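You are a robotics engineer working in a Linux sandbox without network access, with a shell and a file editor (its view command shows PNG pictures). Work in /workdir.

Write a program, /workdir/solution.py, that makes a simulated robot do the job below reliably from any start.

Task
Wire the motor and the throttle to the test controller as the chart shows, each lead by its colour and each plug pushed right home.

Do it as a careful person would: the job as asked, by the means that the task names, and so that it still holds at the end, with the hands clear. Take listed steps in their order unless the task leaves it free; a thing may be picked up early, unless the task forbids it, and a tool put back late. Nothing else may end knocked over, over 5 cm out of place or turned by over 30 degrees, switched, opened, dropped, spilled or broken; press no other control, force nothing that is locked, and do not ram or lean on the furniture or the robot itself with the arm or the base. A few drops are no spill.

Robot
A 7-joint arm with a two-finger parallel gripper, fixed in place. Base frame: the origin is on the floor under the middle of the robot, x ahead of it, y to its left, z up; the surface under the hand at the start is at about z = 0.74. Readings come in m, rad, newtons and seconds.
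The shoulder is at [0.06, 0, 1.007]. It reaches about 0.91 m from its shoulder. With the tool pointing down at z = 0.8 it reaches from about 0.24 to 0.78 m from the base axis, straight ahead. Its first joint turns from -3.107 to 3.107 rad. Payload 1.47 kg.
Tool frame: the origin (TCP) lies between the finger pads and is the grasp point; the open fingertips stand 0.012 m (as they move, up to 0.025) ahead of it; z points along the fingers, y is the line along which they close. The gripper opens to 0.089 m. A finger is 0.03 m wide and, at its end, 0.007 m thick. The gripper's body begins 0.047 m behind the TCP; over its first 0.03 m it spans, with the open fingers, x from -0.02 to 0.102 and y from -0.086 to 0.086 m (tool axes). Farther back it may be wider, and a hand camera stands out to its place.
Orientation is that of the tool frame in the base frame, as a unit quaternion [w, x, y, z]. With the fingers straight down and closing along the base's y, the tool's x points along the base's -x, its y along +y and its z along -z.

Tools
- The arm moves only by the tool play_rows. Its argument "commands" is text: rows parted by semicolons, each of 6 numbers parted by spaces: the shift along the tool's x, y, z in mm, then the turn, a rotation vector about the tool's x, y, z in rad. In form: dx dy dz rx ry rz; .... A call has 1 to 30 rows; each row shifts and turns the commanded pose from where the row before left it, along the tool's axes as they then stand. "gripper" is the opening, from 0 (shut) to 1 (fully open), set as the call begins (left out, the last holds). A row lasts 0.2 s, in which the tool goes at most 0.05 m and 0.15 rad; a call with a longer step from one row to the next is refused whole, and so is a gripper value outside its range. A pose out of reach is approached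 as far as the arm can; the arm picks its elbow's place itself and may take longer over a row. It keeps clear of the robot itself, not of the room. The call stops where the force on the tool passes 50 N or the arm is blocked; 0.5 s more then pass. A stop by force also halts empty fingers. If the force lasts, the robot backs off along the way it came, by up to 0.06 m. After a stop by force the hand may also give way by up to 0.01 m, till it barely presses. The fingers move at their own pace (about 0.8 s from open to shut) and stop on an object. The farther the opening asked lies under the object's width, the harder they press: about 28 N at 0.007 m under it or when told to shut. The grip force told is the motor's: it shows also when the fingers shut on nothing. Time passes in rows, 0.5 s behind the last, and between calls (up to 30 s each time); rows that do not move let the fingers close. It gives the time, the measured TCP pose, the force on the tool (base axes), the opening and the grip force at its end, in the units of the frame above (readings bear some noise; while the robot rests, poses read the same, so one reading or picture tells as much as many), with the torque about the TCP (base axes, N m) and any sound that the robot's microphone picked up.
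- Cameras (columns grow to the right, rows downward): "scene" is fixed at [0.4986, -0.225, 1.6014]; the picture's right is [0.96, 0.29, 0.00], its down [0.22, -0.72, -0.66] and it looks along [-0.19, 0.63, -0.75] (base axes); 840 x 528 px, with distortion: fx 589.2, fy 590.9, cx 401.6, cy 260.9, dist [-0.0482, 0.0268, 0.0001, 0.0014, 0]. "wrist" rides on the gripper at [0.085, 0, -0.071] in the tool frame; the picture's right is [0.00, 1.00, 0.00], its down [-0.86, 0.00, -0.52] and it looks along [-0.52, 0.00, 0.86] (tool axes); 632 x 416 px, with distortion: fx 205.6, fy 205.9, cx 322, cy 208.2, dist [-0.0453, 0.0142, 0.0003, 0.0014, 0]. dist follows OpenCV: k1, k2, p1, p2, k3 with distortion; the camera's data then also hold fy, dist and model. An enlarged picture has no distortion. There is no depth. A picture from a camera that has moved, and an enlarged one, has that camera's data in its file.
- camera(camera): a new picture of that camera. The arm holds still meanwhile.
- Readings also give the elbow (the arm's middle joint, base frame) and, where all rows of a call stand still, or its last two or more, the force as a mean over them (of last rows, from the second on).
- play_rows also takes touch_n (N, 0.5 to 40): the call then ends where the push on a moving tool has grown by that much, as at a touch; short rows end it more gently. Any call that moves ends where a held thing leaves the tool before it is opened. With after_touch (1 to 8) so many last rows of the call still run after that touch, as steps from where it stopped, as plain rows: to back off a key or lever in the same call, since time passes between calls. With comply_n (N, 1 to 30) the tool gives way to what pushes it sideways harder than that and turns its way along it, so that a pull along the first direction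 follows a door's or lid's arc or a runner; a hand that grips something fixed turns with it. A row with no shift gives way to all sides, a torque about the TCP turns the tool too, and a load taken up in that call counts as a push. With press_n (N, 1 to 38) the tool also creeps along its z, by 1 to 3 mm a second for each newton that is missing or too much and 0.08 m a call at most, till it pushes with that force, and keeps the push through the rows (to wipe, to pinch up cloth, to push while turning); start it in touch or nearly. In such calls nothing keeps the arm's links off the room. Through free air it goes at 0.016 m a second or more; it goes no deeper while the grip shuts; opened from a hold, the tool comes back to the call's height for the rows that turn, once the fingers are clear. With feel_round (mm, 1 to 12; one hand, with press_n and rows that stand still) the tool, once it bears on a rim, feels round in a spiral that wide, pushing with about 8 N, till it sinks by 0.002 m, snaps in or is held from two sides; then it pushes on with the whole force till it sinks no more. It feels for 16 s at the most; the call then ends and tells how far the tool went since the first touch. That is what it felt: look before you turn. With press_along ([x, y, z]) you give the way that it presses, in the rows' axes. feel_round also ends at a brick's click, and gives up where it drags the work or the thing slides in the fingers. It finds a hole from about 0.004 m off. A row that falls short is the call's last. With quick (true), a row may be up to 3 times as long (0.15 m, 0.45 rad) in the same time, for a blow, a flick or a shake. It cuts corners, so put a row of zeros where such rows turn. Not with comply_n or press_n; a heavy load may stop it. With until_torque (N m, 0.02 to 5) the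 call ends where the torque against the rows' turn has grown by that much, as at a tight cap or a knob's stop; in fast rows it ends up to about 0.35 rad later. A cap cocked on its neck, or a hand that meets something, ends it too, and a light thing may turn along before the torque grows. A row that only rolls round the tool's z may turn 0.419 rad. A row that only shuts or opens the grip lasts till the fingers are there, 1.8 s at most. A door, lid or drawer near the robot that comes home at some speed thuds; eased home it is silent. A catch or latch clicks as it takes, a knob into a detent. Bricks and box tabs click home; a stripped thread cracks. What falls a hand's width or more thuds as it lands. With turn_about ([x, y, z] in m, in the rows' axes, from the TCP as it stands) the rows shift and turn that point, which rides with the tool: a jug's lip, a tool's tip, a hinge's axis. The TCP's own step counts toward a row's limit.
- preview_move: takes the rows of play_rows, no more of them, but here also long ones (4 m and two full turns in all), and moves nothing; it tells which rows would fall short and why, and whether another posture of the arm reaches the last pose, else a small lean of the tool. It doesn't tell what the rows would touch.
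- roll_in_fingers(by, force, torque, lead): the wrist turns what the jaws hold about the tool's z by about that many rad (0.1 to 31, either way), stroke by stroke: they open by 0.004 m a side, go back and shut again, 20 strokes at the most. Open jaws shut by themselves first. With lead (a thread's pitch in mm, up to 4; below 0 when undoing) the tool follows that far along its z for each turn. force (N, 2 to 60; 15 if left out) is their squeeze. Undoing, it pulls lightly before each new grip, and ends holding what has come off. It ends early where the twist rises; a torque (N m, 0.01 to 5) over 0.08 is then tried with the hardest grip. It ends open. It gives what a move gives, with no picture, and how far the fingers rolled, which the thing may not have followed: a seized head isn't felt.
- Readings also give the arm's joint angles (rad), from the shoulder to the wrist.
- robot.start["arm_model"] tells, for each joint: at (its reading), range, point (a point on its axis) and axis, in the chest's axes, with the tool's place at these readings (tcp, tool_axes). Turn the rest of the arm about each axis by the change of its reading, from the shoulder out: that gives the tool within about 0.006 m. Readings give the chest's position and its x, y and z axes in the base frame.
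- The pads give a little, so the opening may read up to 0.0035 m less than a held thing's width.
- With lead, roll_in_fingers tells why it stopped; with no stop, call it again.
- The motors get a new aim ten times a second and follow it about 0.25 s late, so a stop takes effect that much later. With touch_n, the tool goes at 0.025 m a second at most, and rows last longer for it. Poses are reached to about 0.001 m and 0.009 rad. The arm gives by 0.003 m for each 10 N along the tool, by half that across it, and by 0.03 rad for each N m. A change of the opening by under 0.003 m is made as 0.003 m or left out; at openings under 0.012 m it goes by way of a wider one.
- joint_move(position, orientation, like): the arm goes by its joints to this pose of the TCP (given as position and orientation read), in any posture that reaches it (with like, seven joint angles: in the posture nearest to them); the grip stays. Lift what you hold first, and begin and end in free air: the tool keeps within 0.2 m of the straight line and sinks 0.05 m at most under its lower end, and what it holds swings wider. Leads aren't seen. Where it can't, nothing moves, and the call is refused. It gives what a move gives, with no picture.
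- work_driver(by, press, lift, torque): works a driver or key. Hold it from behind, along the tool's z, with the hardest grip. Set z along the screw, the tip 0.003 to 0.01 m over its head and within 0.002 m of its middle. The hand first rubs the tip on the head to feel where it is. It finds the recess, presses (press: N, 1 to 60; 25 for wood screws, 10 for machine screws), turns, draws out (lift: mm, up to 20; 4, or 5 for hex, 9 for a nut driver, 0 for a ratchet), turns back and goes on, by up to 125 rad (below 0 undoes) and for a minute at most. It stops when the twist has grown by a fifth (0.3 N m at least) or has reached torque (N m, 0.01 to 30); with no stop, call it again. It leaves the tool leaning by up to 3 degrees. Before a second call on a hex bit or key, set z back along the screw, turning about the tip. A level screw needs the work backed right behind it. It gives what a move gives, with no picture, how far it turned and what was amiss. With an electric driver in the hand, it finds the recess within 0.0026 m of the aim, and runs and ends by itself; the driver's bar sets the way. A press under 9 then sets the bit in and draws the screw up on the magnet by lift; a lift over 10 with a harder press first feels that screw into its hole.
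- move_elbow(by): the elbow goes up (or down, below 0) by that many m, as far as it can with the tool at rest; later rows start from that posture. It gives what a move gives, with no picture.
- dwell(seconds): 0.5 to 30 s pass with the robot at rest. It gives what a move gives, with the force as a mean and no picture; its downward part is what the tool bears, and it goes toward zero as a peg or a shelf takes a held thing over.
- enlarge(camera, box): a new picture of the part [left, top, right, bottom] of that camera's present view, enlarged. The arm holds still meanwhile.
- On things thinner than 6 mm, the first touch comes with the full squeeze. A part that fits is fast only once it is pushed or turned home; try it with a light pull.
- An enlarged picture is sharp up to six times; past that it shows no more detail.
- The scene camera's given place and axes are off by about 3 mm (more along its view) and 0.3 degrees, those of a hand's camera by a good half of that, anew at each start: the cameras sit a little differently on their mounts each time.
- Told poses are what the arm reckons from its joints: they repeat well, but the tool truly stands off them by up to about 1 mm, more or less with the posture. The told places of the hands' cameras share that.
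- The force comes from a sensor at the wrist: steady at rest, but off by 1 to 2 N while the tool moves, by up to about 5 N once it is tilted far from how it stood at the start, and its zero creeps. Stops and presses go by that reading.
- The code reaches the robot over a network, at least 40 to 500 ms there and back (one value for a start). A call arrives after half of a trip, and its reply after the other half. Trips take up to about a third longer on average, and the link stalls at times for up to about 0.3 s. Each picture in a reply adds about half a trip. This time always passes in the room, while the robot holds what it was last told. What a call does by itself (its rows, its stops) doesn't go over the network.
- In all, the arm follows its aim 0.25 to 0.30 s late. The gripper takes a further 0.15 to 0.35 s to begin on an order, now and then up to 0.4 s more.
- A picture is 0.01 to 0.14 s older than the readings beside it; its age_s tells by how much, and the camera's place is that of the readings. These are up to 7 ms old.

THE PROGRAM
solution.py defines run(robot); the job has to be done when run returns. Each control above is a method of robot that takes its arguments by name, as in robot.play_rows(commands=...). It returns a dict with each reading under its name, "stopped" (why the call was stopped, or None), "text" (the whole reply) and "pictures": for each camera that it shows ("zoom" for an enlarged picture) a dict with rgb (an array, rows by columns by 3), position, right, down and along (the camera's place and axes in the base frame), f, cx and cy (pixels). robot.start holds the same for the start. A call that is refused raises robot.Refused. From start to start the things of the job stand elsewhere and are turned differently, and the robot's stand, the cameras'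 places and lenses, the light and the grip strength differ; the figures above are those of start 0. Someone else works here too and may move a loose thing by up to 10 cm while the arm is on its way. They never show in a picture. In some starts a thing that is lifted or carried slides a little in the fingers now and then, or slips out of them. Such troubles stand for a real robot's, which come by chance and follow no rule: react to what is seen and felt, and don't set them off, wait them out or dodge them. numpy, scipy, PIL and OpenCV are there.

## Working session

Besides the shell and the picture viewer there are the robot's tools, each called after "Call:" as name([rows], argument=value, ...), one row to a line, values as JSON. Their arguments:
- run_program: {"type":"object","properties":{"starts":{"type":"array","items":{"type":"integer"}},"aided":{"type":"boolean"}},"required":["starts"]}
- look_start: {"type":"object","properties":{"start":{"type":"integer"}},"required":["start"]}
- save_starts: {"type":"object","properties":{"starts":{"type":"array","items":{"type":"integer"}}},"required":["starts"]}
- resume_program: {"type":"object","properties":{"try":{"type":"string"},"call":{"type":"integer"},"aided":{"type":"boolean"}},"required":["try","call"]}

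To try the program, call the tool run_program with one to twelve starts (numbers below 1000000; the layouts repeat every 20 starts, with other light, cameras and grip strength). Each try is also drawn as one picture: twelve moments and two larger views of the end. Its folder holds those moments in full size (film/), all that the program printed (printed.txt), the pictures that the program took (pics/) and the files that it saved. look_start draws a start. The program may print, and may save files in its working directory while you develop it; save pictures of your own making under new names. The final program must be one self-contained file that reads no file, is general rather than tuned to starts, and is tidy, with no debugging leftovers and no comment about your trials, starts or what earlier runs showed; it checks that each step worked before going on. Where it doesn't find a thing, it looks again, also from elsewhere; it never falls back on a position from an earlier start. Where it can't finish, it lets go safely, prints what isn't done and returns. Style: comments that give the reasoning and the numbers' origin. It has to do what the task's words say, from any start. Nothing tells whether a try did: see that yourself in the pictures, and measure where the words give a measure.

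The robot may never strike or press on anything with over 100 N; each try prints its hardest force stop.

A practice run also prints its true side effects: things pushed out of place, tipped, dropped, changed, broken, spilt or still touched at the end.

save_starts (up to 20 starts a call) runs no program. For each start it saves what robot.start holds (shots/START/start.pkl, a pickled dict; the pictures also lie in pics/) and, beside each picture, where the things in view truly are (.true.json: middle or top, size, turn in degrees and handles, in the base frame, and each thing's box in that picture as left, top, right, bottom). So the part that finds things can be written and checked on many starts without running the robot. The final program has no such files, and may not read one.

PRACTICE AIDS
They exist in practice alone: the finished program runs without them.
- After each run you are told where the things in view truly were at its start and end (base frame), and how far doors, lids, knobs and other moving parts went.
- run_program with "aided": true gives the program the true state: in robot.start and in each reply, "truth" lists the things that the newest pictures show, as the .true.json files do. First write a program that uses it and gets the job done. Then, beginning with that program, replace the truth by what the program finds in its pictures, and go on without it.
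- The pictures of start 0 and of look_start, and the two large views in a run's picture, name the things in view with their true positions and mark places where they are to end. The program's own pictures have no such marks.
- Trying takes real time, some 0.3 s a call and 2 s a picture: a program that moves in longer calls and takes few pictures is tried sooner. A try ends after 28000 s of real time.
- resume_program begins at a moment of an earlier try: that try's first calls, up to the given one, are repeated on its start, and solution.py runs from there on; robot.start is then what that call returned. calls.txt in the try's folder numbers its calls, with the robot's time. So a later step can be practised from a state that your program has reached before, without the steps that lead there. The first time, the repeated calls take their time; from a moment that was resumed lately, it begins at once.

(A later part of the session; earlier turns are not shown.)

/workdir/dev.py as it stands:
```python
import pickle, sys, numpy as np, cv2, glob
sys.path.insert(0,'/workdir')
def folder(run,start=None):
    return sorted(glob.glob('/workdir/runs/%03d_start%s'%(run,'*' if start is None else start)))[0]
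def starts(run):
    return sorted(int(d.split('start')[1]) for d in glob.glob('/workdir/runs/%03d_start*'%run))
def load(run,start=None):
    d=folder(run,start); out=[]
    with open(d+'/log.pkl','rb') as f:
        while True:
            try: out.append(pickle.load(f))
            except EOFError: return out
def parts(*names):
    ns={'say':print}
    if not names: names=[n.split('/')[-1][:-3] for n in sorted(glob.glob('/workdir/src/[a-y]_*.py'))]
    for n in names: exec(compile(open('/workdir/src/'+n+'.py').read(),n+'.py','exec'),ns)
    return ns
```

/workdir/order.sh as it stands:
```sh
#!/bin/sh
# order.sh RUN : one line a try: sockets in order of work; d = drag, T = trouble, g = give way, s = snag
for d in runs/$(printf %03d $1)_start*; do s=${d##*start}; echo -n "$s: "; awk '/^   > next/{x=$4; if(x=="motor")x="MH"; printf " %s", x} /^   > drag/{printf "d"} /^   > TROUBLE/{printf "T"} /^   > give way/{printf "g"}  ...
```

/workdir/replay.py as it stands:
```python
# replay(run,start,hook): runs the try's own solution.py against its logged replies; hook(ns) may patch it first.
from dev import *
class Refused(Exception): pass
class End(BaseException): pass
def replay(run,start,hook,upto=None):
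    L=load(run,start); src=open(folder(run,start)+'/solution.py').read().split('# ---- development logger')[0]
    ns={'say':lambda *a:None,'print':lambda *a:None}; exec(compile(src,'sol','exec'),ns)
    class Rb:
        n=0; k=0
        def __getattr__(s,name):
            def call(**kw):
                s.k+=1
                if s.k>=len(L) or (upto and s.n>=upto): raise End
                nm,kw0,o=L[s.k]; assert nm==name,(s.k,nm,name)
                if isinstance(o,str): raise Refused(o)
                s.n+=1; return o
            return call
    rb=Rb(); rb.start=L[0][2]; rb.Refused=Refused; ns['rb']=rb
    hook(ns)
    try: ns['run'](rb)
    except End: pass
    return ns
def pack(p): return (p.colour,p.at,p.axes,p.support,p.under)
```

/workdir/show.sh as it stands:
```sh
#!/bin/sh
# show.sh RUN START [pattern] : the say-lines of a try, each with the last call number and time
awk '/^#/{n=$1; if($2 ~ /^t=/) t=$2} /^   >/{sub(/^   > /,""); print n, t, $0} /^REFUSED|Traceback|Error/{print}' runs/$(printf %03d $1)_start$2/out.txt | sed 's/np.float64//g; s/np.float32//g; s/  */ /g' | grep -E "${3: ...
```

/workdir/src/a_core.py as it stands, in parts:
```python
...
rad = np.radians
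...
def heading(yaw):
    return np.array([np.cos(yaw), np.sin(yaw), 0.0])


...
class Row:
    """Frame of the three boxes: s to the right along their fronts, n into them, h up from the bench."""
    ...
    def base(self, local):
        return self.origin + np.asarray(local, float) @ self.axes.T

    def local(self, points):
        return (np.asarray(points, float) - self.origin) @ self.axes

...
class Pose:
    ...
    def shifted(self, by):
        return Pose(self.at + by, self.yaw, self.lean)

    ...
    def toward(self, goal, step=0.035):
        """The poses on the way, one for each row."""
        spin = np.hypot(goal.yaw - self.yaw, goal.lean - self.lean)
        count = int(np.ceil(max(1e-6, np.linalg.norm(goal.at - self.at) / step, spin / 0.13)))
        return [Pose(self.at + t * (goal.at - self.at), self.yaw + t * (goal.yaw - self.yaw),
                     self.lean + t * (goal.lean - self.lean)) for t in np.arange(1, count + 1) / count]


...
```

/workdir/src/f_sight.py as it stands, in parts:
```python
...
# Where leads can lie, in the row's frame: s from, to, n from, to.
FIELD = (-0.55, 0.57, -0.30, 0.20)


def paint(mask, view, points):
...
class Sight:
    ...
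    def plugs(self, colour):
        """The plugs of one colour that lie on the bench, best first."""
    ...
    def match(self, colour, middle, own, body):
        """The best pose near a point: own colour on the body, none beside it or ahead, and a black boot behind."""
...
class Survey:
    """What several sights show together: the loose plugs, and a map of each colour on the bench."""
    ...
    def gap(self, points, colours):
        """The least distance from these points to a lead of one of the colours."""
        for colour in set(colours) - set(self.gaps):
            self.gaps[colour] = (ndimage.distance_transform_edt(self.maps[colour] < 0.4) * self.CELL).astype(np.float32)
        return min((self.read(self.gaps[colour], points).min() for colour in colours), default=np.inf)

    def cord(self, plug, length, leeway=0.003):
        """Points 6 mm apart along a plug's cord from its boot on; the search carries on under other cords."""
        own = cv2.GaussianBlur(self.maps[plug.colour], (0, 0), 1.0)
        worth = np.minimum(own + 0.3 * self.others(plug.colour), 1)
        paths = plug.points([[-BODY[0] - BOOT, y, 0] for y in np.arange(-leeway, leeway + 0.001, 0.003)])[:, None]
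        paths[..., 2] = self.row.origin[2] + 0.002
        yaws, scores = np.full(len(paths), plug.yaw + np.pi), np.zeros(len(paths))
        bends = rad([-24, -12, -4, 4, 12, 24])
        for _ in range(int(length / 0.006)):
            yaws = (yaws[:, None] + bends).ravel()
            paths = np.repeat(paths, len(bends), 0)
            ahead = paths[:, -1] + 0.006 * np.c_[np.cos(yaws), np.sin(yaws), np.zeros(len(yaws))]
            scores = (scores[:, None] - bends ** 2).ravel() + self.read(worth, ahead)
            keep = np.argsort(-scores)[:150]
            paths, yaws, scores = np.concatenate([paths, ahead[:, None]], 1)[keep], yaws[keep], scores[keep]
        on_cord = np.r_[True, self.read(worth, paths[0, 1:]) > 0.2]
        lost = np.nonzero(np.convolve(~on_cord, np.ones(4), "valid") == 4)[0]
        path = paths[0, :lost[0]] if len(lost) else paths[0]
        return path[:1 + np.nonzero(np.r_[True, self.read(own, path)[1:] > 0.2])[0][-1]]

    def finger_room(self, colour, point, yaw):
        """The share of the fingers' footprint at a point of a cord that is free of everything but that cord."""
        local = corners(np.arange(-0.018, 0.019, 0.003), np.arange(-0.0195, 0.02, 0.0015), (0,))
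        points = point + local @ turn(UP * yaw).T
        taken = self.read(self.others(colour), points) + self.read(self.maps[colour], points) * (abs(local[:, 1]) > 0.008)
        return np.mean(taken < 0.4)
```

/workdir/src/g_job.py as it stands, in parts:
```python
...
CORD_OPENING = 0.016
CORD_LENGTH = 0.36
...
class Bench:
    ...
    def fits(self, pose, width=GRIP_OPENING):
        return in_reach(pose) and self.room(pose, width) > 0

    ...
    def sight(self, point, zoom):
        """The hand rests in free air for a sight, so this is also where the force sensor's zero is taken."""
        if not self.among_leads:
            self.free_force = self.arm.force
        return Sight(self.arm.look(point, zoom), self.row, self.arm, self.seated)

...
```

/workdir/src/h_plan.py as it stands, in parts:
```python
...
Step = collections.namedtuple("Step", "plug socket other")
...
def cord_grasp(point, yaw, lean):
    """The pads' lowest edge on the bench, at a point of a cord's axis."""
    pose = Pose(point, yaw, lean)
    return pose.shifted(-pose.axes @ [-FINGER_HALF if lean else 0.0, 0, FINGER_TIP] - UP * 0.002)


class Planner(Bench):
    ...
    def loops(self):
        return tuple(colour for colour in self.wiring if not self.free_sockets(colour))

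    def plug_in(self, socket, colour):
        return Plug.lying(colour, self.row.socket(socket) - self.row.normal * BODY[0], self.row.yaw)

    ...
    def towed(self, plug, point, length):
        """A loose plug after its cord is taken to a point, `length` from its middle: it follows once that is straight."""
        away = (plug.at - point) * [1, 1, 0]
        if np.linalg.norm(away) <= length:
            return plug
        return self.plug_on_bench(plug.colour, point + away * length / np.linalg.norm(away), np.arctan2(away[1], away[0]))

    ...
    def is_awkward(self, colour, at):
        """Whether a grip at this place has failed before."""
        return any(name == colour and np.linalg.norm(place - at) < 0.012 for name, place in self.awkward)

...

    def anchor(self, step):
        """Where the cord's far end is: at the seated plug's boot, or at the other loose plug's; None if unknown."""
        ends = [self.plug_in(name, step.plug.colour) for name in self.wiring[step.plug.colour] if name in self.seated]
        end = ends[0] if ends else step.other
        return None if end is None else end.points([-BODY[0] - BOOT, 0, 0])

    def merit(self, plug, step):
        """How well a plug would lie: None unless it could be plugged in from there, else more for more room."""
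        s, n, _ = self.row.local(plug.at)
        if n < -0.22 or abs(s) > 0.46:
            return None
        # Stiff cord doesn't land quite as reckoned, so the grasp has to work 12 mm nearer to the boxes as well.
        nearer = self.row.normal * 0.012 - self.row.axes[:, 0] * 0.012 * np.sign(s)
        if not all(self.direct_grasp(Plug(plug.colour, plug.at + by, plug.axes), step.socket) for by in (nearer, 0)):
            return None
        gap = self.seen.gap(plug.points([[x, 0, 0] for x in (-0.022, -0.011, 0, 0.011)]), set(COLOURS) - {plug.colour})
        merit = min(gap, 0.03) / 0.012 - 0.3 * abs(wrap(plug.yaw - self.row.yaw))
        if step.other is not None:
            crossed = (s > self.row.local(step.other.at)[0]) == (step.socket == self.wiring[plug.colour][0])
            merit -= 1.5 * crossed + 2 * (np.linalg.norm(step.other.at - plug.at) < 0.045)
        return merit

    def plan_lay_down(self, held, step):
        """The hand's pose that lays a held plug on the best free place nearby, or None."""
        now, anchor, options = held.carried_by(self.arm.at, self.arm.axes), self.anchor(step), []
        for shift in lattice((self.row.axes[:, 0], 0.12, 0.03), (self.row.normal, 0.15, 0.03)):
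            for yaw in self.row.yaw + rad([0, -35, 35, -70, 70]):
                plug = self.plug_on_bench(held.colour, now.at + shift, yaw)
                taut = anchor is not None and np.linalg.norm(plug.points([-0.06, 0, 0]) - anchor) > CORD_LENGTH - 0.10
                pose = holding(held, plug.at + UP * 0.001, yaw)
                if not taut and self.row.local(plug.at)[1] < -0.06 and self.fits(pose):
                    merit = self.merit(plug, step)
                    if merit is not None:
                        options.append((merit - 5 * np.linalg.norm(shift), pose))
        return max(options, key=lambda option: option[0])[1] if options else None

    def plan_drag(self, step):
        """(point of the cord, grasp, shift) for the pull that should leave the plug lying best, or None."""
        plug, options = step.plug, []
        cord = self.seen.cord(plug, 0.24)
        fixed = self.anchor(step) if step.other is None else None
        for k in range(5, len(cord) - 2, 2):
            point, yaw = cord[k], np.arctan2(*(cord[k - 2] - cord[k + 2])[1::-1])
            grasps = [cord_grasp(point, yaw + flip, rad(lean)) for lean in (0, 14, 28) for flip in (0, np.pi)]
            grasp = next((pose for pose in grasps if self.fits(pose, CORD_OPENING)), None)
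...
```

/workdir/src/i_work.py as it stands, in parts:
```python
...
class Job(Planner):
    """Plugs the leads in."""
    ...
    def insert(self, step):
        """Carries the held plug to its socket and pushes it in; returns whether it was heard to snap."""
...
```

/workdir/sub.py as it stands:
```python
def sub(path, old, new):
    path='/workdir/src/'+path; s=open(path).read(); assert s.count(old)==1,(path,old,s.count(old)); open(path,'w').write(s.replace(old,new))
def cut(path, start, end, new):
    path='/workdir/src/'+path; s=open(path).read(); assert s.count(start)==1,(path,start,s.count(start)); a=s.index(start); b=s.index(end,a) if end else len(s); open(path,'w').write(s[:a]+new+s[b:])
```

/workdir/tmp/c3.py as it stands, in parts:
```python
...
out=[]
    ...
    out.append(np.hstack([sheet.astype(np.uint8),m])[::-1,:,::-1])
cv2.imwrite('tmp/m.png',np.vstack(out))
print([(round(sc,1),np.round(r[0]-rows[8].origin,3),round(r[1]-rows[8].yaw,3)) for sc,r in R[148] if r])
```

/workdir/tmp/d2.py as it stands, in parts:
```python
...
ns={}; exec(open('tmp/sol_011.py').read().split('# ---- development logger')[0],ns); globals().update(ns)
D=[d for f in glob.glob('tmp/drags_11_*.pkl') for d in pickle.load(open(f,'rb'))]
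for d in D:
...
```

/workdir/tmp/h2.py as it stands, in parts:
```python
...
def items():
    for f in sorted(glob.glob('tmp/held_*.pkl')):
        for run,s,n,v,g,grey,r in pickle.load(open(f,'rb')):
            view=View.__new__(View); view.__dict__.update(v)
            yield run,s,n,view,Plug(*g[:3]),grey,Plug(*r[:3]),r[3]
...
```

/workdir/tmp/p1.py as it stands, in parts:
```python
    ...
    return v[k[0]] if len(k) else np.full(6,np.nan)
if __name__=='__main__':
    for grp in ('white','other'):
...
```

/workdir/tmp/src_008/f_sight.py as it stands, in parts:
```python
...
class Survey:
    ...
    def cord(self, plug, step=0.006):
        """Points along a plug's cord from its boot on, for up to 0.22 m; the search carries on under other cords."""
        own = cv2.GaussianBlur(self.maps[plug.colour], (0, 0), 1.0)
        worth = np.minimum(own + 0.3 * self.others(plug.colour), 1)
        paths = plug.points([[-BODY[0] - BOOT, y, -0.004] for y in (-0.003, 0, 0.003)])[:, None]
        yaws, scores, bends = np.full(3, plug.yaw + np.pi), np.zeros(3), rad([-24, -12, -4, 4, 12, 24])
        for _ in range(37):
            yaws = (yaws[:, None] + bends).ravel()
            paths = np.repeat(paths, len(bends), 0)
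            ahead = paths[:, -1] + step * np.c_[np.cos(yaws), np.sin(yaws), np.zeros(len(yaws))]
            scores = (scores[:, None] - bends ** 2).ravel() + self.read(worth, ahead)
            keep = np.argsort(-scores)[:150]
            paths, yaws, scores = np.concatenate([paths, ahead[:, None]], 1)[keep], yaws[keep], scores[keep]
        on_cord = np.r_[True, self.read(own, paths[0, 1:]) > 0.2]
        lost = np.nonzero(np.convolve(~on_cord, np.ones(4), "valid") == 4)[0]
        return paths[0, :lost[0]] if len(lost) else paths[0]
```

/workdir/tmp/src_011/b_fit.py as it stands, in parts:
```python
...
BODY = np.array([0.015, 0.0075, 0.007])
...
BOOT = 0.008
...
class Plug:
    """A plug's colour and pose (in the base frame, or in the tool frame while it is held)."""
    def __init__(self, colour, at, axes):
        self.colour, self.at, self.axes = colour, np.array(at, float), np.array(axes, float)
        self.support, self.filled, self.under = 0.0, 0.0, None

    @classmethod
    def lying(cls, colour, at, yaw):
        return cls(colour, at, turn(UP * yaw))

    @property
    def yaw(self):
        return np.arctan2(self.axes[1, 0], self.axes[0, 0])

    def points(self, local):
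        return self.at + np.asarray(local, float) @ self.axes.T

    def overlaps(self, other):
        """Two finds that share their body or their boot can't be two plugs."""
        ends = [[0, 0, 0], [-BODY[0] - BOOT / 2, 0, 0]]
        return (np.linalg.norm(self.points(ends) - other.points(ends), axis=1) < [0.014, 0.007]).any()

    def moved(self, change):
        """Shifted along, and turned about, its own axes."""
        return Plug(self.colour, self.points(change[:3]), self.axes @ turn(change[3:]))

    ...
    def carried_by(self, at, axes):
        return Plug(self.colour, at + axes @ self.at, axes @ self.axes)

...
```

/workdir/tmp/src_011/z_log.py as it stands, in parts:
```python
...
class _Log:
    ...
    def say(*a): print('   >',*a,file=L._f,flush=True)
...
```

```bash
cd /workdir && sed -n 140,292p src/b_fit.py
```

```text
def pixels_per_metre(view, point):
    return view.f[0] / ((point - view.at) @ view.axes[:, 2])


def search_plug(view, guess, own, turns, shifts, with_pin):
    """The few best of all given turns and shifts: edges on steps in the picture, own colour inside the outline."""
    scale = pixels_per_metre(view, guess.at)
    image = edge_image(view)
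    du, dv = (cv2.Sobel(image, cv2.CV_32F, k, 1 - k) / 8 for k in (1, 0))
    angles = np.arange(8) * np.pi / 8
    slopes = [np.linalg.norm(du * np.cos(a) + dv * np.sin(a), axis=2) for a in angles]
    creases = []
    for k in range(8):
        step = np.maximum(slopes[k] - slopes[k - 4], 0)
        step = cv2.dilate(step / (step + 0.012), np.ones((3, 3)))
        creases.append(cv2.GaussianBlur(step, (0, 0), 0.00012 * scale))
    creases = np.array(creases)

    def read(maps, pixels, *index):
        u, v = np.moveaxis(np.clip(np.rint(pixels).astype(int), 0, view.size - 1), -1, 0)
        return maps[index + (v, u)]

    found = []
    for spin in turns:
        plug = guess.moved(np.r_[0, 0, 0, spin])
        local, outline = plug.edges(view.at, with_pin)
        ends = view.pixels(plug.points(local))
        normals = across(ends)
        normals *= np.sign(np.sum(normals * (ends.mean(1) - view.pixels(plug.at)), 1))[:, None]
        length = np.linalg.norm(ends[:, 1] - ends[:, 0], axis=1)
        kind = np.rint(np.arctan2(normals[:, 1], normals[:, 0]) / angles[1]).astype(int) % 8
        middle = view.pixels(plug.points(local.mean(1)) + shifts[:, None])
        side = normals[outline] * 0.0006 * scale
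        enclosed = read(own, middle[:, outline] - side) - read(own, middle[:, outline] + side)
        score = read(creases, middle, kind) @ length / length.sum()
        score += 0.4 * enclosed @ length[outline] / length[outline].sum()
        found.append((score.max(), Plug(plug.colour, plug.at + shifts[score.argmax()], plug.axes)))
    return [plug for _, plug in sorted(found, key=lambda pair: -pair[0])[:4]]


def refine_plug(view, plug, spread, with_pin):
    """Pull the model's edges onto the picture's. `spread` is how far each of the six freedoms may stray."""
    image, scale = edge_image(view), pixels_per_metre(view, plug.at)
    change, spread = np.zeros(6), np.array(spread, float)
    for reach in (0.0010, 0.0008, 0.0006, 0.0005, 0.0004):
        now = plug.moved(change)
        local = now.edges(view.at, with_pin)[0]
        ends = view.pixels(now.points(local))
        normals, offsets = across(ends), np.linspace(-1, 1, 21) * max(reach * scale, 2.0)
        slope = np.gradient(edge_profiles(image, ends, normals, offsets), offsets, axis=1)
        shift, height = peaks(np.linalg.norm(slope, axis=2), offsets)
        length = np.minimum(np.linalg.norm(ends[:, 1] - ends[:, 0], axis=1) / scale / 0.004, 1)
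        weight = np.sqrt(length) * height / (height + 0.03)
        target = ends.mean(1) + shift[:, None] * normals
        noise = max(0.00008 * scale, 0.4)

        def misses(trial):
            return np.sum((view.pixels(plug.moved(trial).points(local.mean(1))) - target) * normals, 1) / noise

        for _ in range(4):
            miss = misses(change)
            slopes = np.column_stack([(misses(change + 0.01 * unit) - miss) / 0.01 for unit in np.diag(spread)])
            trust = weight ** 2 / (1 + (miss * 0.0004 / reach / 1.5) ** 2)
            system = slopes.T @ (slopes * trust[:, None]) + np.eye(6)
            change = change - spread * np.linalg.solve(system, slopes.T @ (trust * miss) + change / spread)
    result = plug.moved(change)
    result.support = np.sum(length * (abs(misses(change)) < 2) * (height > 0.008)) / length.sum()
    return result


def own_colour(view, colour, grey):
    ratio = cv2.GaussianBlur(view.rgb.astype(np.float32), (0, 0), 1.0) / grey
    if colour != "white":
        return colour_maps(ratio, 0.17, 0.5)[colour]
    # Even in the hand's shadow the white plastic is a little warmer than the bench.
    level = ratio.mean(2)
    warm = (ratio[..., 0] - ratio[..., 2]) / (level + 0.1)
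    return np.maximum(ramp(level, 1.15, 1.45), ramp(warm, 0.03, 0.08) * ramp(level, 0.5, 0.7)) * ramp(abs(warm), 0.4, 0.25)


def fit_plug(view, guess, grey, turns, shifts, spread, with_pin=True):
    own = own_colour(view, guess.colour, grey)
    starts = search_plug(view, guess, own, turns, shifts, with_pin)
    fits = [refine_plug(view, plug, spread, with_pin) for plug in starts]
    # Of fits that match about equally well, the one that is turned least from the guess is the likeliest.
    result = max(fits, key=lambda plug: plug.support - 0.15 * np.linalg.norm(turn_vector(guess.axes.T @ plug.axes)))
    face = result.points([[x, y, 0] for x in np.linspace(-0.011, 0.011, 8) for y in (-0.004, 0, 0.004)])
    result.filled = float(np.nan_to_num(view.sample(face, own)).mean())
    return result


def lattice(*sides):
    """All sums of one multiple of each direction; a side is (direction, reach, step)."""
    points = np.zeros((1, 3))
    for direction, reach, step in sides:
        multiples = np.arange(-round(reach / step), round(reach / step) + 1) * step
        points = (points[:, None] + multiples[:, None] * np.asarray(direction, float)).reshape(-1, 3)
    return points


def fit_held(view, guess, grey):
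    """Between the pads a plug can only slide in their plane and pivot about the line of the grip."""
    sight = (guess.at - view.at) / np.linalg.norm(guess.at - view.at)
    side = guess.axes[:, 1]
    shifts = lattice((sight, 0.009, 0.001), (np.cross(sight, side), 0.011, 0.00025), (side, 0.0012, 0.0004))
    return fit_plug(view, guess, grey, lattice(([0, 1, 0], rad(45), rad(3))), shifts,
                    [0.003, 0.001, 0.003, 0.01, 0.1, 0.01])


def fit_lying(view, guess, grey):
    shifts = lattice((guess.axes[:, 0], 0.004, 0.0004), (guess.axes[:, 1], 0.003, 0.0004))
    return fit_plug(view, guess, grey, lattice((UP, rad(10), rad(2))), shifts, [0.003, 0.003, 0.002, 0.1, 0.06, 0.05])


def fit_seated(view, guess, grey):
    shifts = lattice((guess.axes[:, 0], 0.008, 0.0003), (guess.axes[:, 1], 0.0024, 0.0003)) - guess.axes[:, 0] * 0.005
    return fit_plug(view, guess, grey, [np.zeros(3)], shifts, [0.003, 0.002, 0.0003, 0.05, 0.01, 0.01], with_pin=False)


FINGER_TIP = 0.0253      # ahead of the TCP, at openings up to 0.03 m
FINGER_HALF = 0.016      # half a finger's width
FINGER_THICK = 0.0076


def camera_offset(view, at, axes, width):
    """How far the wrist camera truly sits off its told place (tool frame), from the outline of the black fingers."""
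    inner, outer, lines, outward = width / 2, width / 2 + FINGER_THICK, [], []
    for side in (-1, 1):
        for a, b, away in (([FINGER_HALF, outer, 0.009], [FINGER_HALF, outer, 0.024], [0, 1, 0]),
                           ([0.013, inner, 0.0245], [-0.013, inner, 0.0245], [0, -1, 0]),
                           ([FINGER_HALF, inner + 0.003, FINGER_TIP], [FINGER_HALF, outer - 0.0005, FINGER_TIP], [1, 0, 1])):
            cuts = np.linspace(a, b, 5) * [1, side, 1]
            lines += list(zip(cuts, cuts[1:]))
            outward += [np.array(away) * [1, side, 1] * 0.001] * 4
    lines, outward = np.array(lines), np.array(outward)
    image, scale = edge_image(view).mean(2), pixels_per_metre(view, at)
    offset, miss = np.zeros(3), None
    for reach in (0.005, 0.002, 0.0008):
        ends = view.pixels(at + (lines - offset) @ axes.T)
        normals, offsets = across(ends), np.arange(-reach * scale, reach * scale, 0.5)
        beyond = view.pixels(at + (lines.mean(1) + outward - offset) @ axes.T) - ends.mean(1)
        normals *= np.sign(np.sum(normals * beyond, 1))[:, None]
        shift, height = peaks(np.gradient(edge_profiles(image, ends, normals, offsets), axis=1), offsets)
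        target = ends.mean(1) + shift[:, None] * normals

        def misses(trial):
            off_line = np.sum((view.pixels(at + (lines.mean(1) - trial) @ axes.T) - target) * normals, 1)
            return np.r_[off_line * (height > 0.02), trial / 0.02]

        offset = least_squares(misses, offset, loss="soft_l1", x_scale=0.001).x
        miss = np.where(height > 0.02, abs(misses(offset)[:-3]), np.inf) / scale
    return offset, miss
```

```bash
cd /workdir && cat > tmp/p2.py <<'E'
import sys; sys.path.insert(0,'tmp')
from p1 import *
R=[]
for p in P:
    if p['home']: continue
    v=np.array(p['v']); k=np.nonzero(np.linalg.norm(v[:,1:4],axis=1)>1.5)[0][0]
    R.append(list(v[k])+[v[k-1][5],p['n'][0]=='white',p['n'][0]=='red', v[p['snap'] or -1][5], v[p['snap'] or -1][4]])
R=np.array(R,float)
for lo,hi in ((0,6),(6,6.6),(6.6,7.2),(7.2,8),(8,9),(9,20)):
    m=(R[:,0]>=lo)&(R[:,0]<hi)
    print(lo,hi,m.sum(),'F',R[m,1:4].mean(0).round(2),'sd',R[m,1:4].std(0).round(2),'Fz<0',(R[m,3]<-0.5).sum(),'off z',R[m,5].mean().round(2),'z before',R[m,6].mean().round(2),'z at snap',R[m,9].mean().round(2),R[m,9].std().round(2),'s',R[m,10].mean().round(2),R[m,10].std().round(2))
import re,glob
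S=[];O=[]
for f in glob.glob('runs/01[149]_start*/out.txt'):
    for l in open(f):
        m=re.match(r'   > seated .*\[(.*)\] (\S+) ',l)
        if m and float(m[2])>.7: S.append([float(x) for x in m[1].split()])
        m=re.match(r'   > pushed .*snap left \[(.*)\] off line \[(.*)\]',l)
        if m: O.append([float(x) for x in (m[1]+' '+m[2]).split()])
print(np.percentile(S,[0,5,50,95,100],axis=0).round(1)); print(np.percentile(O,[0,5,50,95,100],axis=0).round(1))
E
python3 tmp/p2.py
```

```text
0 6 68 F [ 0.19 -1.24  0.85] sd [1.16 1.16 1.87] Fz<0 8 off z 0.24 z before 0.04 z at snap 1.02 1.06 s 0.04 0.42
6 6.6 52 F [ 0.05 -1.56  0.8 ] sd [1.06 0.91 1.11] Fz<0 8 off z 0.22 z before 0.08 z at snap 0.88 0.38 s 0.04 0.35
6.6 7.2 77 F [ 0.14 -1.99  0.92] sd [0.99 0.82 1.15] Fz<0 6 off z 0.12 z before 0.09 z at snap 0.72 0.42 s -0.02 0.36
7.2 8 59 F [ 0.21 -1.8   0.69] sd [0.71 0.78 1.16] Fz<0 9 off z 0.11 z before 0.04 z at snap 0.75 0.56 s 0.08 0.37
8 9 53 F [ 0.   -2.23  0.72] sd [0.84 0.6  0.9 ] Fz<0 4 off z 0.09 z before 0.09 z at snap 0.59 0.35 s -0.05 0.31
9 20 4 F [-1.1  -2.12  0.68] sd [0.94 0.65 0.58] Fz<0 0 off z -0.05 z before 0.1 z at snap 0.55 0.22 s -0.08 0.27
[[-6.2 -1.2 -0.1]
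 [-0.2 -0.5  0.1]
 [ 0.2  0.   0.3]
 [ 0.5  0.5  0.6]
 [ 0.7  1.1  0.9]]
[[-2.8 -7.  -2.8 -1.  -0.8]
 [-1.1 -6.4 -1.3 -0.6 -0.4]
 [ 0.1 -4.5  0.   0.   0.2]
 [ 1.2 -2.5  1.2  0.5  0.9]
 [ 2.3 -1.3  3.   0.9  2.1]]
```

```bash
cd /workdir && cat > tmp/cap.py <<'E'
# cap.py RUN START : replays a try and stores the state at each plan_drag
import sys; sys.path.insert(0,'.')
from replay import *
import os
run,st=int(sys.argv[1]),int(sys.argv[2]); upto=int(sys.argv[3]) if len(sys.argv)>3 else None; out=[]
def hook(ns):
    old=ns['Planner'].plan_drag
    def plan_drag(self,step):
        r=old(self,step)
        out.append(dict(call=ns['rb'].n,row=(self.row.origin,self.row.yaw),seated=dict(self.seated),wiring=self.wiring,awkward=list(self.awkward),
            maps={k:(v*255).astype(np.uint8) for k,v in self.seen.maps.items()},plugs={k:[pack(p) for p in v] for k,v in self.seen.plugs.items()},
            step=(pack(step.plug),step.socket,step.other and pack(step.other)),old=r and (r[0],r[2]),start=ns['rb'].start))
        out[-1].pop('start')
        return r
    ns['Planner'].plan_drag=plan_drag
try: replay(run,st,hook,upto)
except BaseException as e: print('replay',repr(e))
os.makedirs('tmp/drags',exist_ok=True); pickle.dump(out,open('tmp/drags/%d_%d.pkl'%(run,st),'wb')); print(run,st,[o['call'] for o in out])
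E
./order.sh 14; (python3 tmp/cap.py 19 212 700; python3 tmp/cap.py 19 211 140; python3 tmp/cap.py 19 215; python3 tmp/cap.py 19 204 260) > tmp/cap1.txt 2>&1 &
(python3 tmp/cap.py 19 202; python3 tmp/cap.py 19 200;  python3 tmp/cap.py 19 209 400; python3 tmp/cap.py 14 31) > tmp/cap2.txt 2>&1 &
grep -h "cord width" runs/01[149]_start*/out.txt | awk '{print $4}' | sort -n | uniq -c | awk '{printf "%s:%s ",$2,$1}'; sleep 400; cat tmp/cap1.txt tmp/cap2.txt
```

```text
21:  A W B C V U MH HALL SPEED OUT
23:  A B Wd W U MH HALL C V SPEED OUT
26:  U W AT Ad A MH B HALL C V SPEED OUT
27:  A W C U B V MH HALL SPEED OUT
28:  V U A C W Bd B MH HALL SPEED OUT
29:  V A B Cd C W U MH HALL SPEED OUT
31:  B U W AT Ad A MH HALL SPEED SPEED OUT V Cd Cdg CdT CdT CdT Cd CdT CdTg CdT Cdg Cd CT Cdg Cdg Cdg CdT CdT Cdg C
35:  U W A B MH HALL V Cd C SPEED OUT
36:  U A Wd W B MH HALL V Cd CT C SPEED OUT
37:  B U W Ad A MH HALL C V SPEED OUT
38:  B C U A W MH HALLT HALLd HALLT HALLd HALLT HALLd HALLT V SPEED OUT HALLd HALLT HALLd HALL
42:  U B A W HALL MH SPEED OUT V Cd C
0.0:9 0.0019:1 0.002:1 0.0023:6 0.0024:2 0.0025:1 0.0026:4 0.0027:5 0.0028:10 0.0029:6 0.0031:2 0.0032:21 0.0033:19 0.0035:3 0.0036:4 0.0043:1 19 212 [277, 290, 303, 316, 615, 666, 692]
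19 211 [85, 113]
19 215 [325, 350, 378]
19 204 [179]
19 202 [330, 356, 431, 463, 492]
19 200 [489, 521]
19 209 [342]
14 31 [210, 559, 587, 615, 640, 663, 688, 716, 741, 767, 792, 821, 848, 861, 889, 918, 945, 970, 993]
```

```bash
cd /workdir && cp -r src tmp/src_019 && python3 - <<'E'
from sub import *
cut('h_plan.py','    def anchor(self, step):','    def merit(self, plug, step):','''    def far_end(self, step):
        """The lead's other plug, seated or loose; None if it isn't in sight."""
        colour = step.plug.colour
        return next((self.plug_in(name, colour) for name in self.wiring[colour] if name in self.seated), step.other)

''')
sub('h_plan.py','''        now, anchor, options = held.carried_by(self.arm.at, self.arm.axes), self.anchor(step), []
''','''        now, far, options = held.carried_by(self.arm.at, self.arm.axes), self.far_end(step), []
''')
sub('h_plan.py','''                taut = anchor is not None and np.linalg.norm(plug.points([-0.06, 0, 0]) - anchor) > CORD_LENGTH - 0.10
''','''                taut = far and np.linalg.norm(plug.points([-0.06, 0, 0]) - far.tail) > CORD_LENGTH - 0.10
''')
sub('b_fit.py','''    def points(self, local):
        return self.at + np.asarray(local, float) @ self.axes.T
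''','''    @property
    def tail(self):
        """Where the cord leaves the boot."""
        return self.points([-BODY[0] - BOOT, 0, 0])

    def points(self, local):
        return self.at + np.asarray(local, float) @ self.axes.T
''')
cut('h_plan.py','    def plan_drag(self, step):',None,'''    def holds(self, step):
        """Places to pinch a plug's cord: (point, heading toward the plug, length of cord up to the plug).

        The cord is followed from both ends, since a plug that lies tilted may be seen the wrong way round.
        """
        far, holds = self.far_end(step), []
        for end, leeway in [(step.plug, 0.003)] + ([(far, 0.015)] if far else []):
            cord = self.seen.cord(end, CORD_LENGTH - 0.03, leeway)
            for k in range(5, len(cord) - 2, 2):
                back = np.arctan2(*(cord[k - 2] - cord[k + 2])[1::-1])
                yaw, length = (back, CORD_STEP * k) if end is step.plug else (back + np.pi, CORD_LENGTH - CORD_STEP * k)
                new = all(np.linalg.norm(cord[k] - hold[0]) > 0.008 for hold in holds)
                if new and length < 0.25 and not self.is_awkward(end.colour, cord[k]):
                    holds.append((cord[k], yaw, length))
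        return holds

    def can_pull_to(self, step, point, length):
        """Whether the cord, pinched `length` from its plug, can be taken to a point without getting taut behind it."""
        s, n, _ = self.row.local(point)
        far = self.far_end(step)
        fixed = far and far is not step.other
        return n > -0.28 and abs(s) < 0.5 and not (fixed and np.linalg.norm(point - far.tail) > CORD_LENGTH - length - 0.02)

    def prospect(self, plug, step):
        """The merit of a towed plug's place or, less a charge, of one that a second pull the same way would reach."""
        merits = []
        for more in (0.0, 0.04, 0.08, 0.13, 0.18):
            later = Plug(plug.colour, plug.points([-more, 0, 0]), plug.axes)
            charge = 1.5 + 10 * more if more else 0.0
            if more and (max(merits, default=-9) > 2.5 - charge or not self.can_pull_to(step, later.points([-0.06, 0, 0]), 0.04)):
                break
            merit = self.merit(later, step)
            if merit is not None:
                merits.append(merit - charge)
        # Failing that, any pull that brings the plug toward the open bench in front is a step on.
        s, n, _ = self.row.local(plug.at)
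        return max(merits, default=-3.5 - 15 * np.hypot(s - np.clip(s, -0.35, 0.35), n + 0.13))

    def plan_drag(self, step):
        """(point of the cord, grasp, shift) for the pull that should leave the plug lying best, or None."""
        plug, options = step.plug, []
        for point, yaw, length in self.holds(step):
            grasps = [cord_grasp(point, yaw + flip, rad(lean)) for lean in (0, 14, 28) for flip in (0, np.pi)]
            grasp = next((pose for pose in grasps if self.fits(pose, CORD_OPENING)), None)
            if grasp is None:
                continue
            # A finger that lands on another cord can't close on this one.
            taken = 1 - self.seen.finger_room(plug.colour, point, yaw)
            cost = min(100 * taken, 4 + 10 * taken) + 3 * length
            for angle, pull in itertools.product(rad(np.arange(-100, 101, 25)), (0.04, 0.07, 0.10, 0.14, 0.18, 0.22)):
                shift = -heading(yaw + angle) * pull
                after = self.towed(plug, point + shift, length + BODY[0] + BOOT)
                if np.linalg.norm(after.at - plug.at) < 0.015 or not self.can_pull_to(step, point + shift, length):
                    continue
                # Fingers that are drawn through the loop of a plugged-in lead pull it taut.
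                through_loop = self.seen.gap(np.linspace(point, point + shift, 30), self.loops()) < 0.012
                options.append((cost + 3 * pull + 0.3 * abs(angle) + 2 * through_loop, after, point, grasp, shift))
        best, choice = -np.inf, None
        for cost, after, point, grasp, shift in sorted(options, key=lambda option: option[0]):
            if 2.5 - cost < best:
                break
            score = self.prospect(after, step) - cost
            if score > best and all(self.fits(pose, CORD_OPENING) for pose in grasp.toward(grasp.shifted(shift), 0.03)):
                best, choice = score, (point, grasp, shift)
        say("drag score", round(best, 2), len(options))
        return choice
''')
sub('f_sight.py','''FIELD = (-0.55, 0.57, -0.30, 0.20)
''','''FIELD = (-0.55, 0.57, -0.30, 0.20)
CORD_STEP = 0.006        # a cord is followed in steps of 1.5 times its thickness
''')
sub('f_sight.py','int(length / 0.006)','int(length / CORD_STEP)')
sub('f_sight.py','paths[:, -1] + 0.006 *','paths[:, -1] + CORD_STEP *')
sub('f_sight.py','Points 6 mm apart along','Points along')
E
cat > tmp/d1.py <<'E'
# d1.py RUN_START:CALL ... : new drag plan on captured states, drawn into tmp/m.png
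import sys,time; sys.path.insert(0,'.')
from dev import *
ns=parts(); rec=[]; ns['say']=lambda *a:rec.append(a); globals().update({k:v for k,v in ns.items() if k!='say'})
class R: start=load(19,212)[0][2] if 0 else pickle.load(open('runs/019_start212/log.pkl','rb'))[2]
def unpack(t):
    if not t: return None
    p=Plug(*t[:3]); p.support,p.under=t[3:]; return p
def job_of(o):
    j=Job(R); j.row=Row(*o['row']); j.seated=o['seated']; j.wiring=o['wiring']; j.awkward=o['awkward']
    j.seen=Survey(j.row); j.seen.maps={k:v.astype(np.float32)/255 for k,v in o['maps'].items()}; j.seen.plugs={k:[unpack(p) for p in v] for k,v in o['plugs'].items()}
    return j,Step(unpack(o['step'][0]),o['step'][1],unpack(o['step'][2]))
BGR=dict(yellow=(0,210,230),green=(40,190,40),blue=(230,110,40),white=(240,240,240),red=(40,40,220))
if __name__=='__main__':
  ims=[]
  for a in sys.argv[1:]:
    f,calls=a.split(':')
    for o in pickle.load(open('tmp/drags/%s.pkl'%f,'rb')):
        if str(o['call']) not in calls.split(','): continue
        j,step=job_of(o); t=time.time(); r=j.plan_drag(step); print(f,o['call'],step.plug.colour,step.socket,rec[-1],'%.1fs'%(time.time()-t))
        im=np.full(j.seen.maps['red'].shape+(3,),70,np.uint8)
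        for k,v in j.seen.maps.items(): im[v>.4]=BGR[k]
        px=lambda p:tuple(np.rint((j.row.local(p)[:2]-FIELD[::2])/Survey.CELL).astype(int).tolist())
        cv2.rectangle(im,px(j.row.base([-.262,0,0])),px(j.row.base([.277,.145,0])),(20,20,20),-1)
        for k,c in j.seated.items(): p=j.plug_in(k,c); cv2.line(im,px(p.at+j.row.normal*.015),px(p.tail),BGR[c],7)
        for p,_,_ in j.holds(step): cv2.circle(im,px(p),1,(0,0,0),-1)
        cv2.circle(im,px(step.plug.at),12,(255,0,255),1)
        if o['old']: cv2.arrowedLine(im,px(o['old'][0]),px(o['old'][0]+o['old'][1]),(160,160,160),1)
        if r:
            cv2.arrowedLine(im,px(r[0]),px(r[0]+r[2]),(255,0,255),2)
            L=[h[2] for h in j.holds(step) if np.allclose(h[0],r[0])][0]; af=j.towed(step.plug,r[0]+r[2],L+.023); cv2.line(im,px(af.tail),px(af.points([.015,0,0])),(255,150,255),4)
        im=np.ascontiguousarray(im[:240,30:560][::-1]); im=cv2.resize(im,None,fx=.8,fy=.8,interpolation=cv2.INTER_AREA); cv2.putText(im,'%s %d'%(f,o['call']),(3,14),0,.45,(255,255,255),1); ims.append(im)
  while len(ims)%3: ims.append(ims[0]*0)
  cv2.imwrite('tmp/m.png',np.vstack([np.hstack(ims[i:i+3]) for i in range(0,len(ims),3)]))
E
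python3 tmp/d1.py 19_212:277,303,615,666,692 19_211:85,113 19_215:325,350,378 19_204:179 19_202:330,356,431,463,492 19_200:489,521
```

```text
19_212 277 yellow A ('drag score', np.float64(-1.32), 27) 0.2s
19_212 303 yellow A ('drag score', np.float64(-1.11), 27) 0.2s
19_212 615 yellow A ('drag score', np.float64(-1.06), 308) 0.4s
19_212 666 yellow A ('drag score', np.float64(-1.81), 195) 0.2s
19_212 692 yellow A ('drag score', np.float64(1.81), 245) 0.4s
19_211 85 green C ('drag score', np.float64(2.09), 591) 0.2s
19_211 113 green C ('drag score', np.float64(2.23), 457) 0.1s
19_215 325 green C ('drag score', np.float64(1.92), 509) 0.4s
19_215 350 green C ('drag score', np.float64(1.82), 415) 0.4s
19_215 378 green C ('drag score', np.float64(2.16), 348) 0.2s
19_204 179 blue W ('drag score', np.float64(1.25), 455) 0.3s
19_202 330 green C ('drag score', np.float64(2.15), 523) 0.2s
19_202 356 green C ('drag score', np.float64(2.28), 378) 0.1s
19_202 431 green V ('drag score', np.float64(-0.72), 459) 1.0s
19_202 463 green V ('drag score', np.float64(-0.6), 389) 1.6s
19_202 492 green V ('drag score', np.float64(-1.22), 348) 1.3s
19_200 489 green V ('drag score', np.float64(-0.69), 474) 1.1s
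19_200 521 green V ('drag score', np.float64(-2.24), 456) 0.4s
```

View /workdir/tmp/m.png

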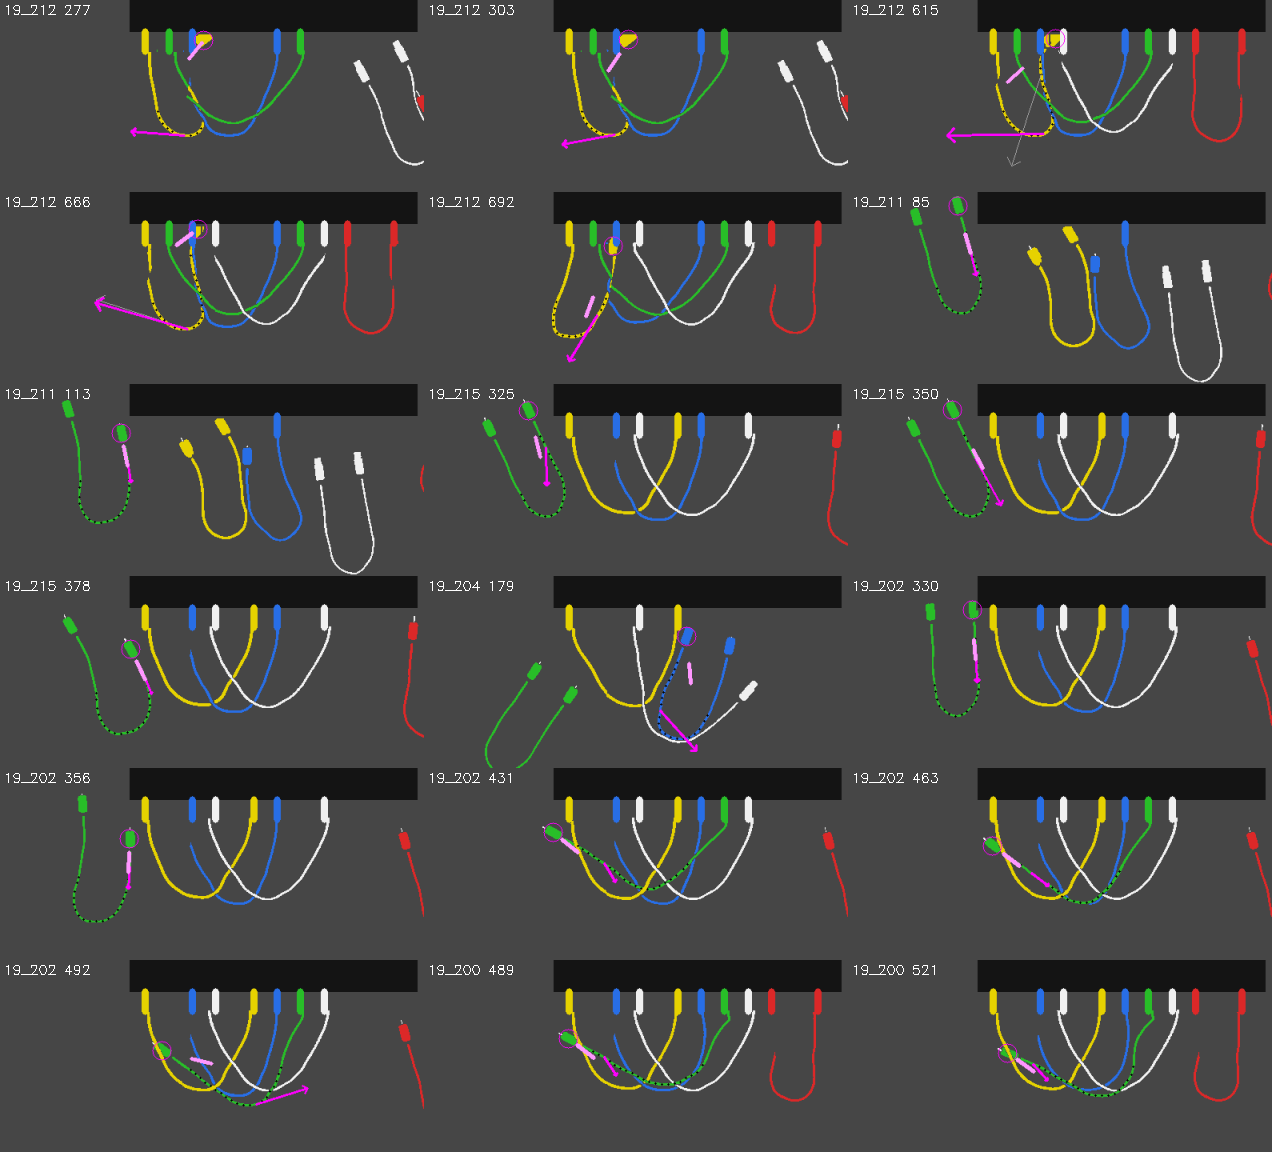

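```bash
cd /workdir && ./show.sh 19 202 'next|lying|drag|width|TROU' 150 | sed -n '19,42p'; ./show.sh 19 200 'next|lying|drag|width|TROU' 150 | tail -13; python3 tmp/d1.py 14_31:210,559,587,615,640,663,688,716,741,767,792,821,848,889,918,945,970,993 | awk '{printf "%s ",$0}' | sed 's/np.float64//g; s/drag score//g; s/14_31//g'
```

```text
#330 t=632.2 next green C [-0.272 -0.005 0.007] 6 None False 0.97
#334 t=642.9 drag green [-0.266 -0.07 0.002] [ 0.002 -0.07 0. ] 0.95 -0.004 1.0
#339 t=652.4 cord width 0.0031 0.0003
#356 t=691.9 next green C [-0.263 -0.074 0.007] 3 None True 1.0
#360 t=701.7 drag green [-0.262 -0.127 0.002] [-0.004 -0.04 0. ] 0.94 0.002 1.0
#367 t=714.5 cord width 0.0036 0.0004
#384 t=749.6 next green C [-0.26 -0.114 0.007] -6 None False 1.0
#388 t=757.8 lying green [-0.2581 -0.1139 0.0065] [ 0.2 0.1 -7. ] 1.0 0.9 1.0 None
#393 t=768.3 width 0.0151 crowded False height -0.0012
#431 t=862.3 next green V [-0.264 -0.062 0.007] 60 None True 1.0
#435 t=872.5 drag green [-0.168 -0.12 0.002] [ 0.022 -0.034 0. ] 0.95 -0.002 1.0
#442 t=885.1 cord width 0.0036 0.0006
#459 t=921.2 next green V [-0.235 -0.085 0.007] 48 None False 0.95
#463 t=928.4 lying green [-0.2348 -0.0877 0.0083] [-0.1 3.1 53.2] 0.95 0.75 0.92 yellow
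#466 t=936.2 drag green [-0.162 -0.139 0.002] [ 0.032 -0.024 0. ] 0.95 -0.002 1.0
#471 t=946.1 cord width 0.0029 0.0006
#488 t=982.3 next green V [-0.203 -0.108 0.007] 54 None False 1.0
#492 t=990.9 lying green [-0.2025 -0.1113 0.008 ] [ 0.4 0.6 52.9] 1.0 0.78 0.96 yellow
#495 t=1000.5 drag green [-0.025 -0.211 0.002] [0.096 0.029 0. ] 0.95 -0.005 1.0
#502 t=1012.9 cord width 0.0036 0.0008
#519 t=1052.5 next green V [-0.13 -0.151 0.007] 75 None False 1.0
#523 t=1061.5 lying green [-0.1285 -0.1555 0.0092] [-2. 4.5 75.5] 1.0 0.85 1.0 None
#528 t=1071.9 width 0.0151 crowded True height 0.0035
#567 t=1149.8 next red SPEED [ 0.254 -0.077 0.007] 15 None False 1.0
#469 t=771.0 next green V [-0.234 -0.089 0.007] 60 None False 1.0
#473 t=777.3 lying green [-0.2363 -0.0885 0.0085] [-2.3 2.1 61.9] 1.0 0.76 1.0 None
#476 t=783.1 TROUBLE something lies beside the green plug
#489 t=806.5 next green V [-0.235 -0.088 0.007] 57 None True 0.93
#493 t=816.4 drag green [-0.167 -0.124 0.002] [ 0.022 -0.033 0. ] 0.95 -0.002 1.0
#500 t=826.0 cord width 0.0029 0.0007
#517 t=856.0 next green V [-0.203 -0.114 0.007] 69 yellow False 0.9
#521 t=863.2 lying green [-0.2069 -0.1156 0.008 ] [-0.9 0.1 66.1] 0.95 0.82 0.65 yellow
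#524 t=871.6 drag green [-0.158 -0.136 0.002] [ 0.026 -0.03 0. ] 0.96 -0.001 0.977
#529 t=879.0 cord width 0.0033 0.0007
#546 t=908.7 next green V [-0.177 -0.145 0.007] 66 None False 1.0
#550 t=913.7 lying green [-0.1794 -0.1457 0.0087] [ 3.1 3. 66.8] 1.0 0.85 1.0 None
#555 t=921.9 width 0.0152 crowded True height 0.0041
 210 yellow A ('', (2.24), 376) 0.2s  559 green C ('', (-1.87), 212) 0.5s  587 green C ('', (-0.69), 297) 1.0s  615 green C ('', (-5.07), 231) 0.4s  640 green C ('', (-5.78), 208) 0.7s  663 green C ('', (-6.18), 151) 0.8s  688 green C ('', (-5.92), 89) 0.4s  716 green C ('', (-6.06), 40) 0.3s  741 green C ('', (-9.78), 3) 0.1s  767 green C ('', (-1.18), 19) 0.1s  792 green C ('', (-0.73), 28) 0.4s  821 green C ('', (-6.03), 50) 0.3s  848 green C ('', -inf, 0) 0.0s  889 green C ('', (-0.48), 315) 0.4s  918 green C ('', (-0.68), 356) 0.5s  945 green C ('', (-5.2), 254) 0.5s  970 green C ('', (-5.71), 223) 0.4s  993 green C ('', (-2.38), 206) 0.6s 
```

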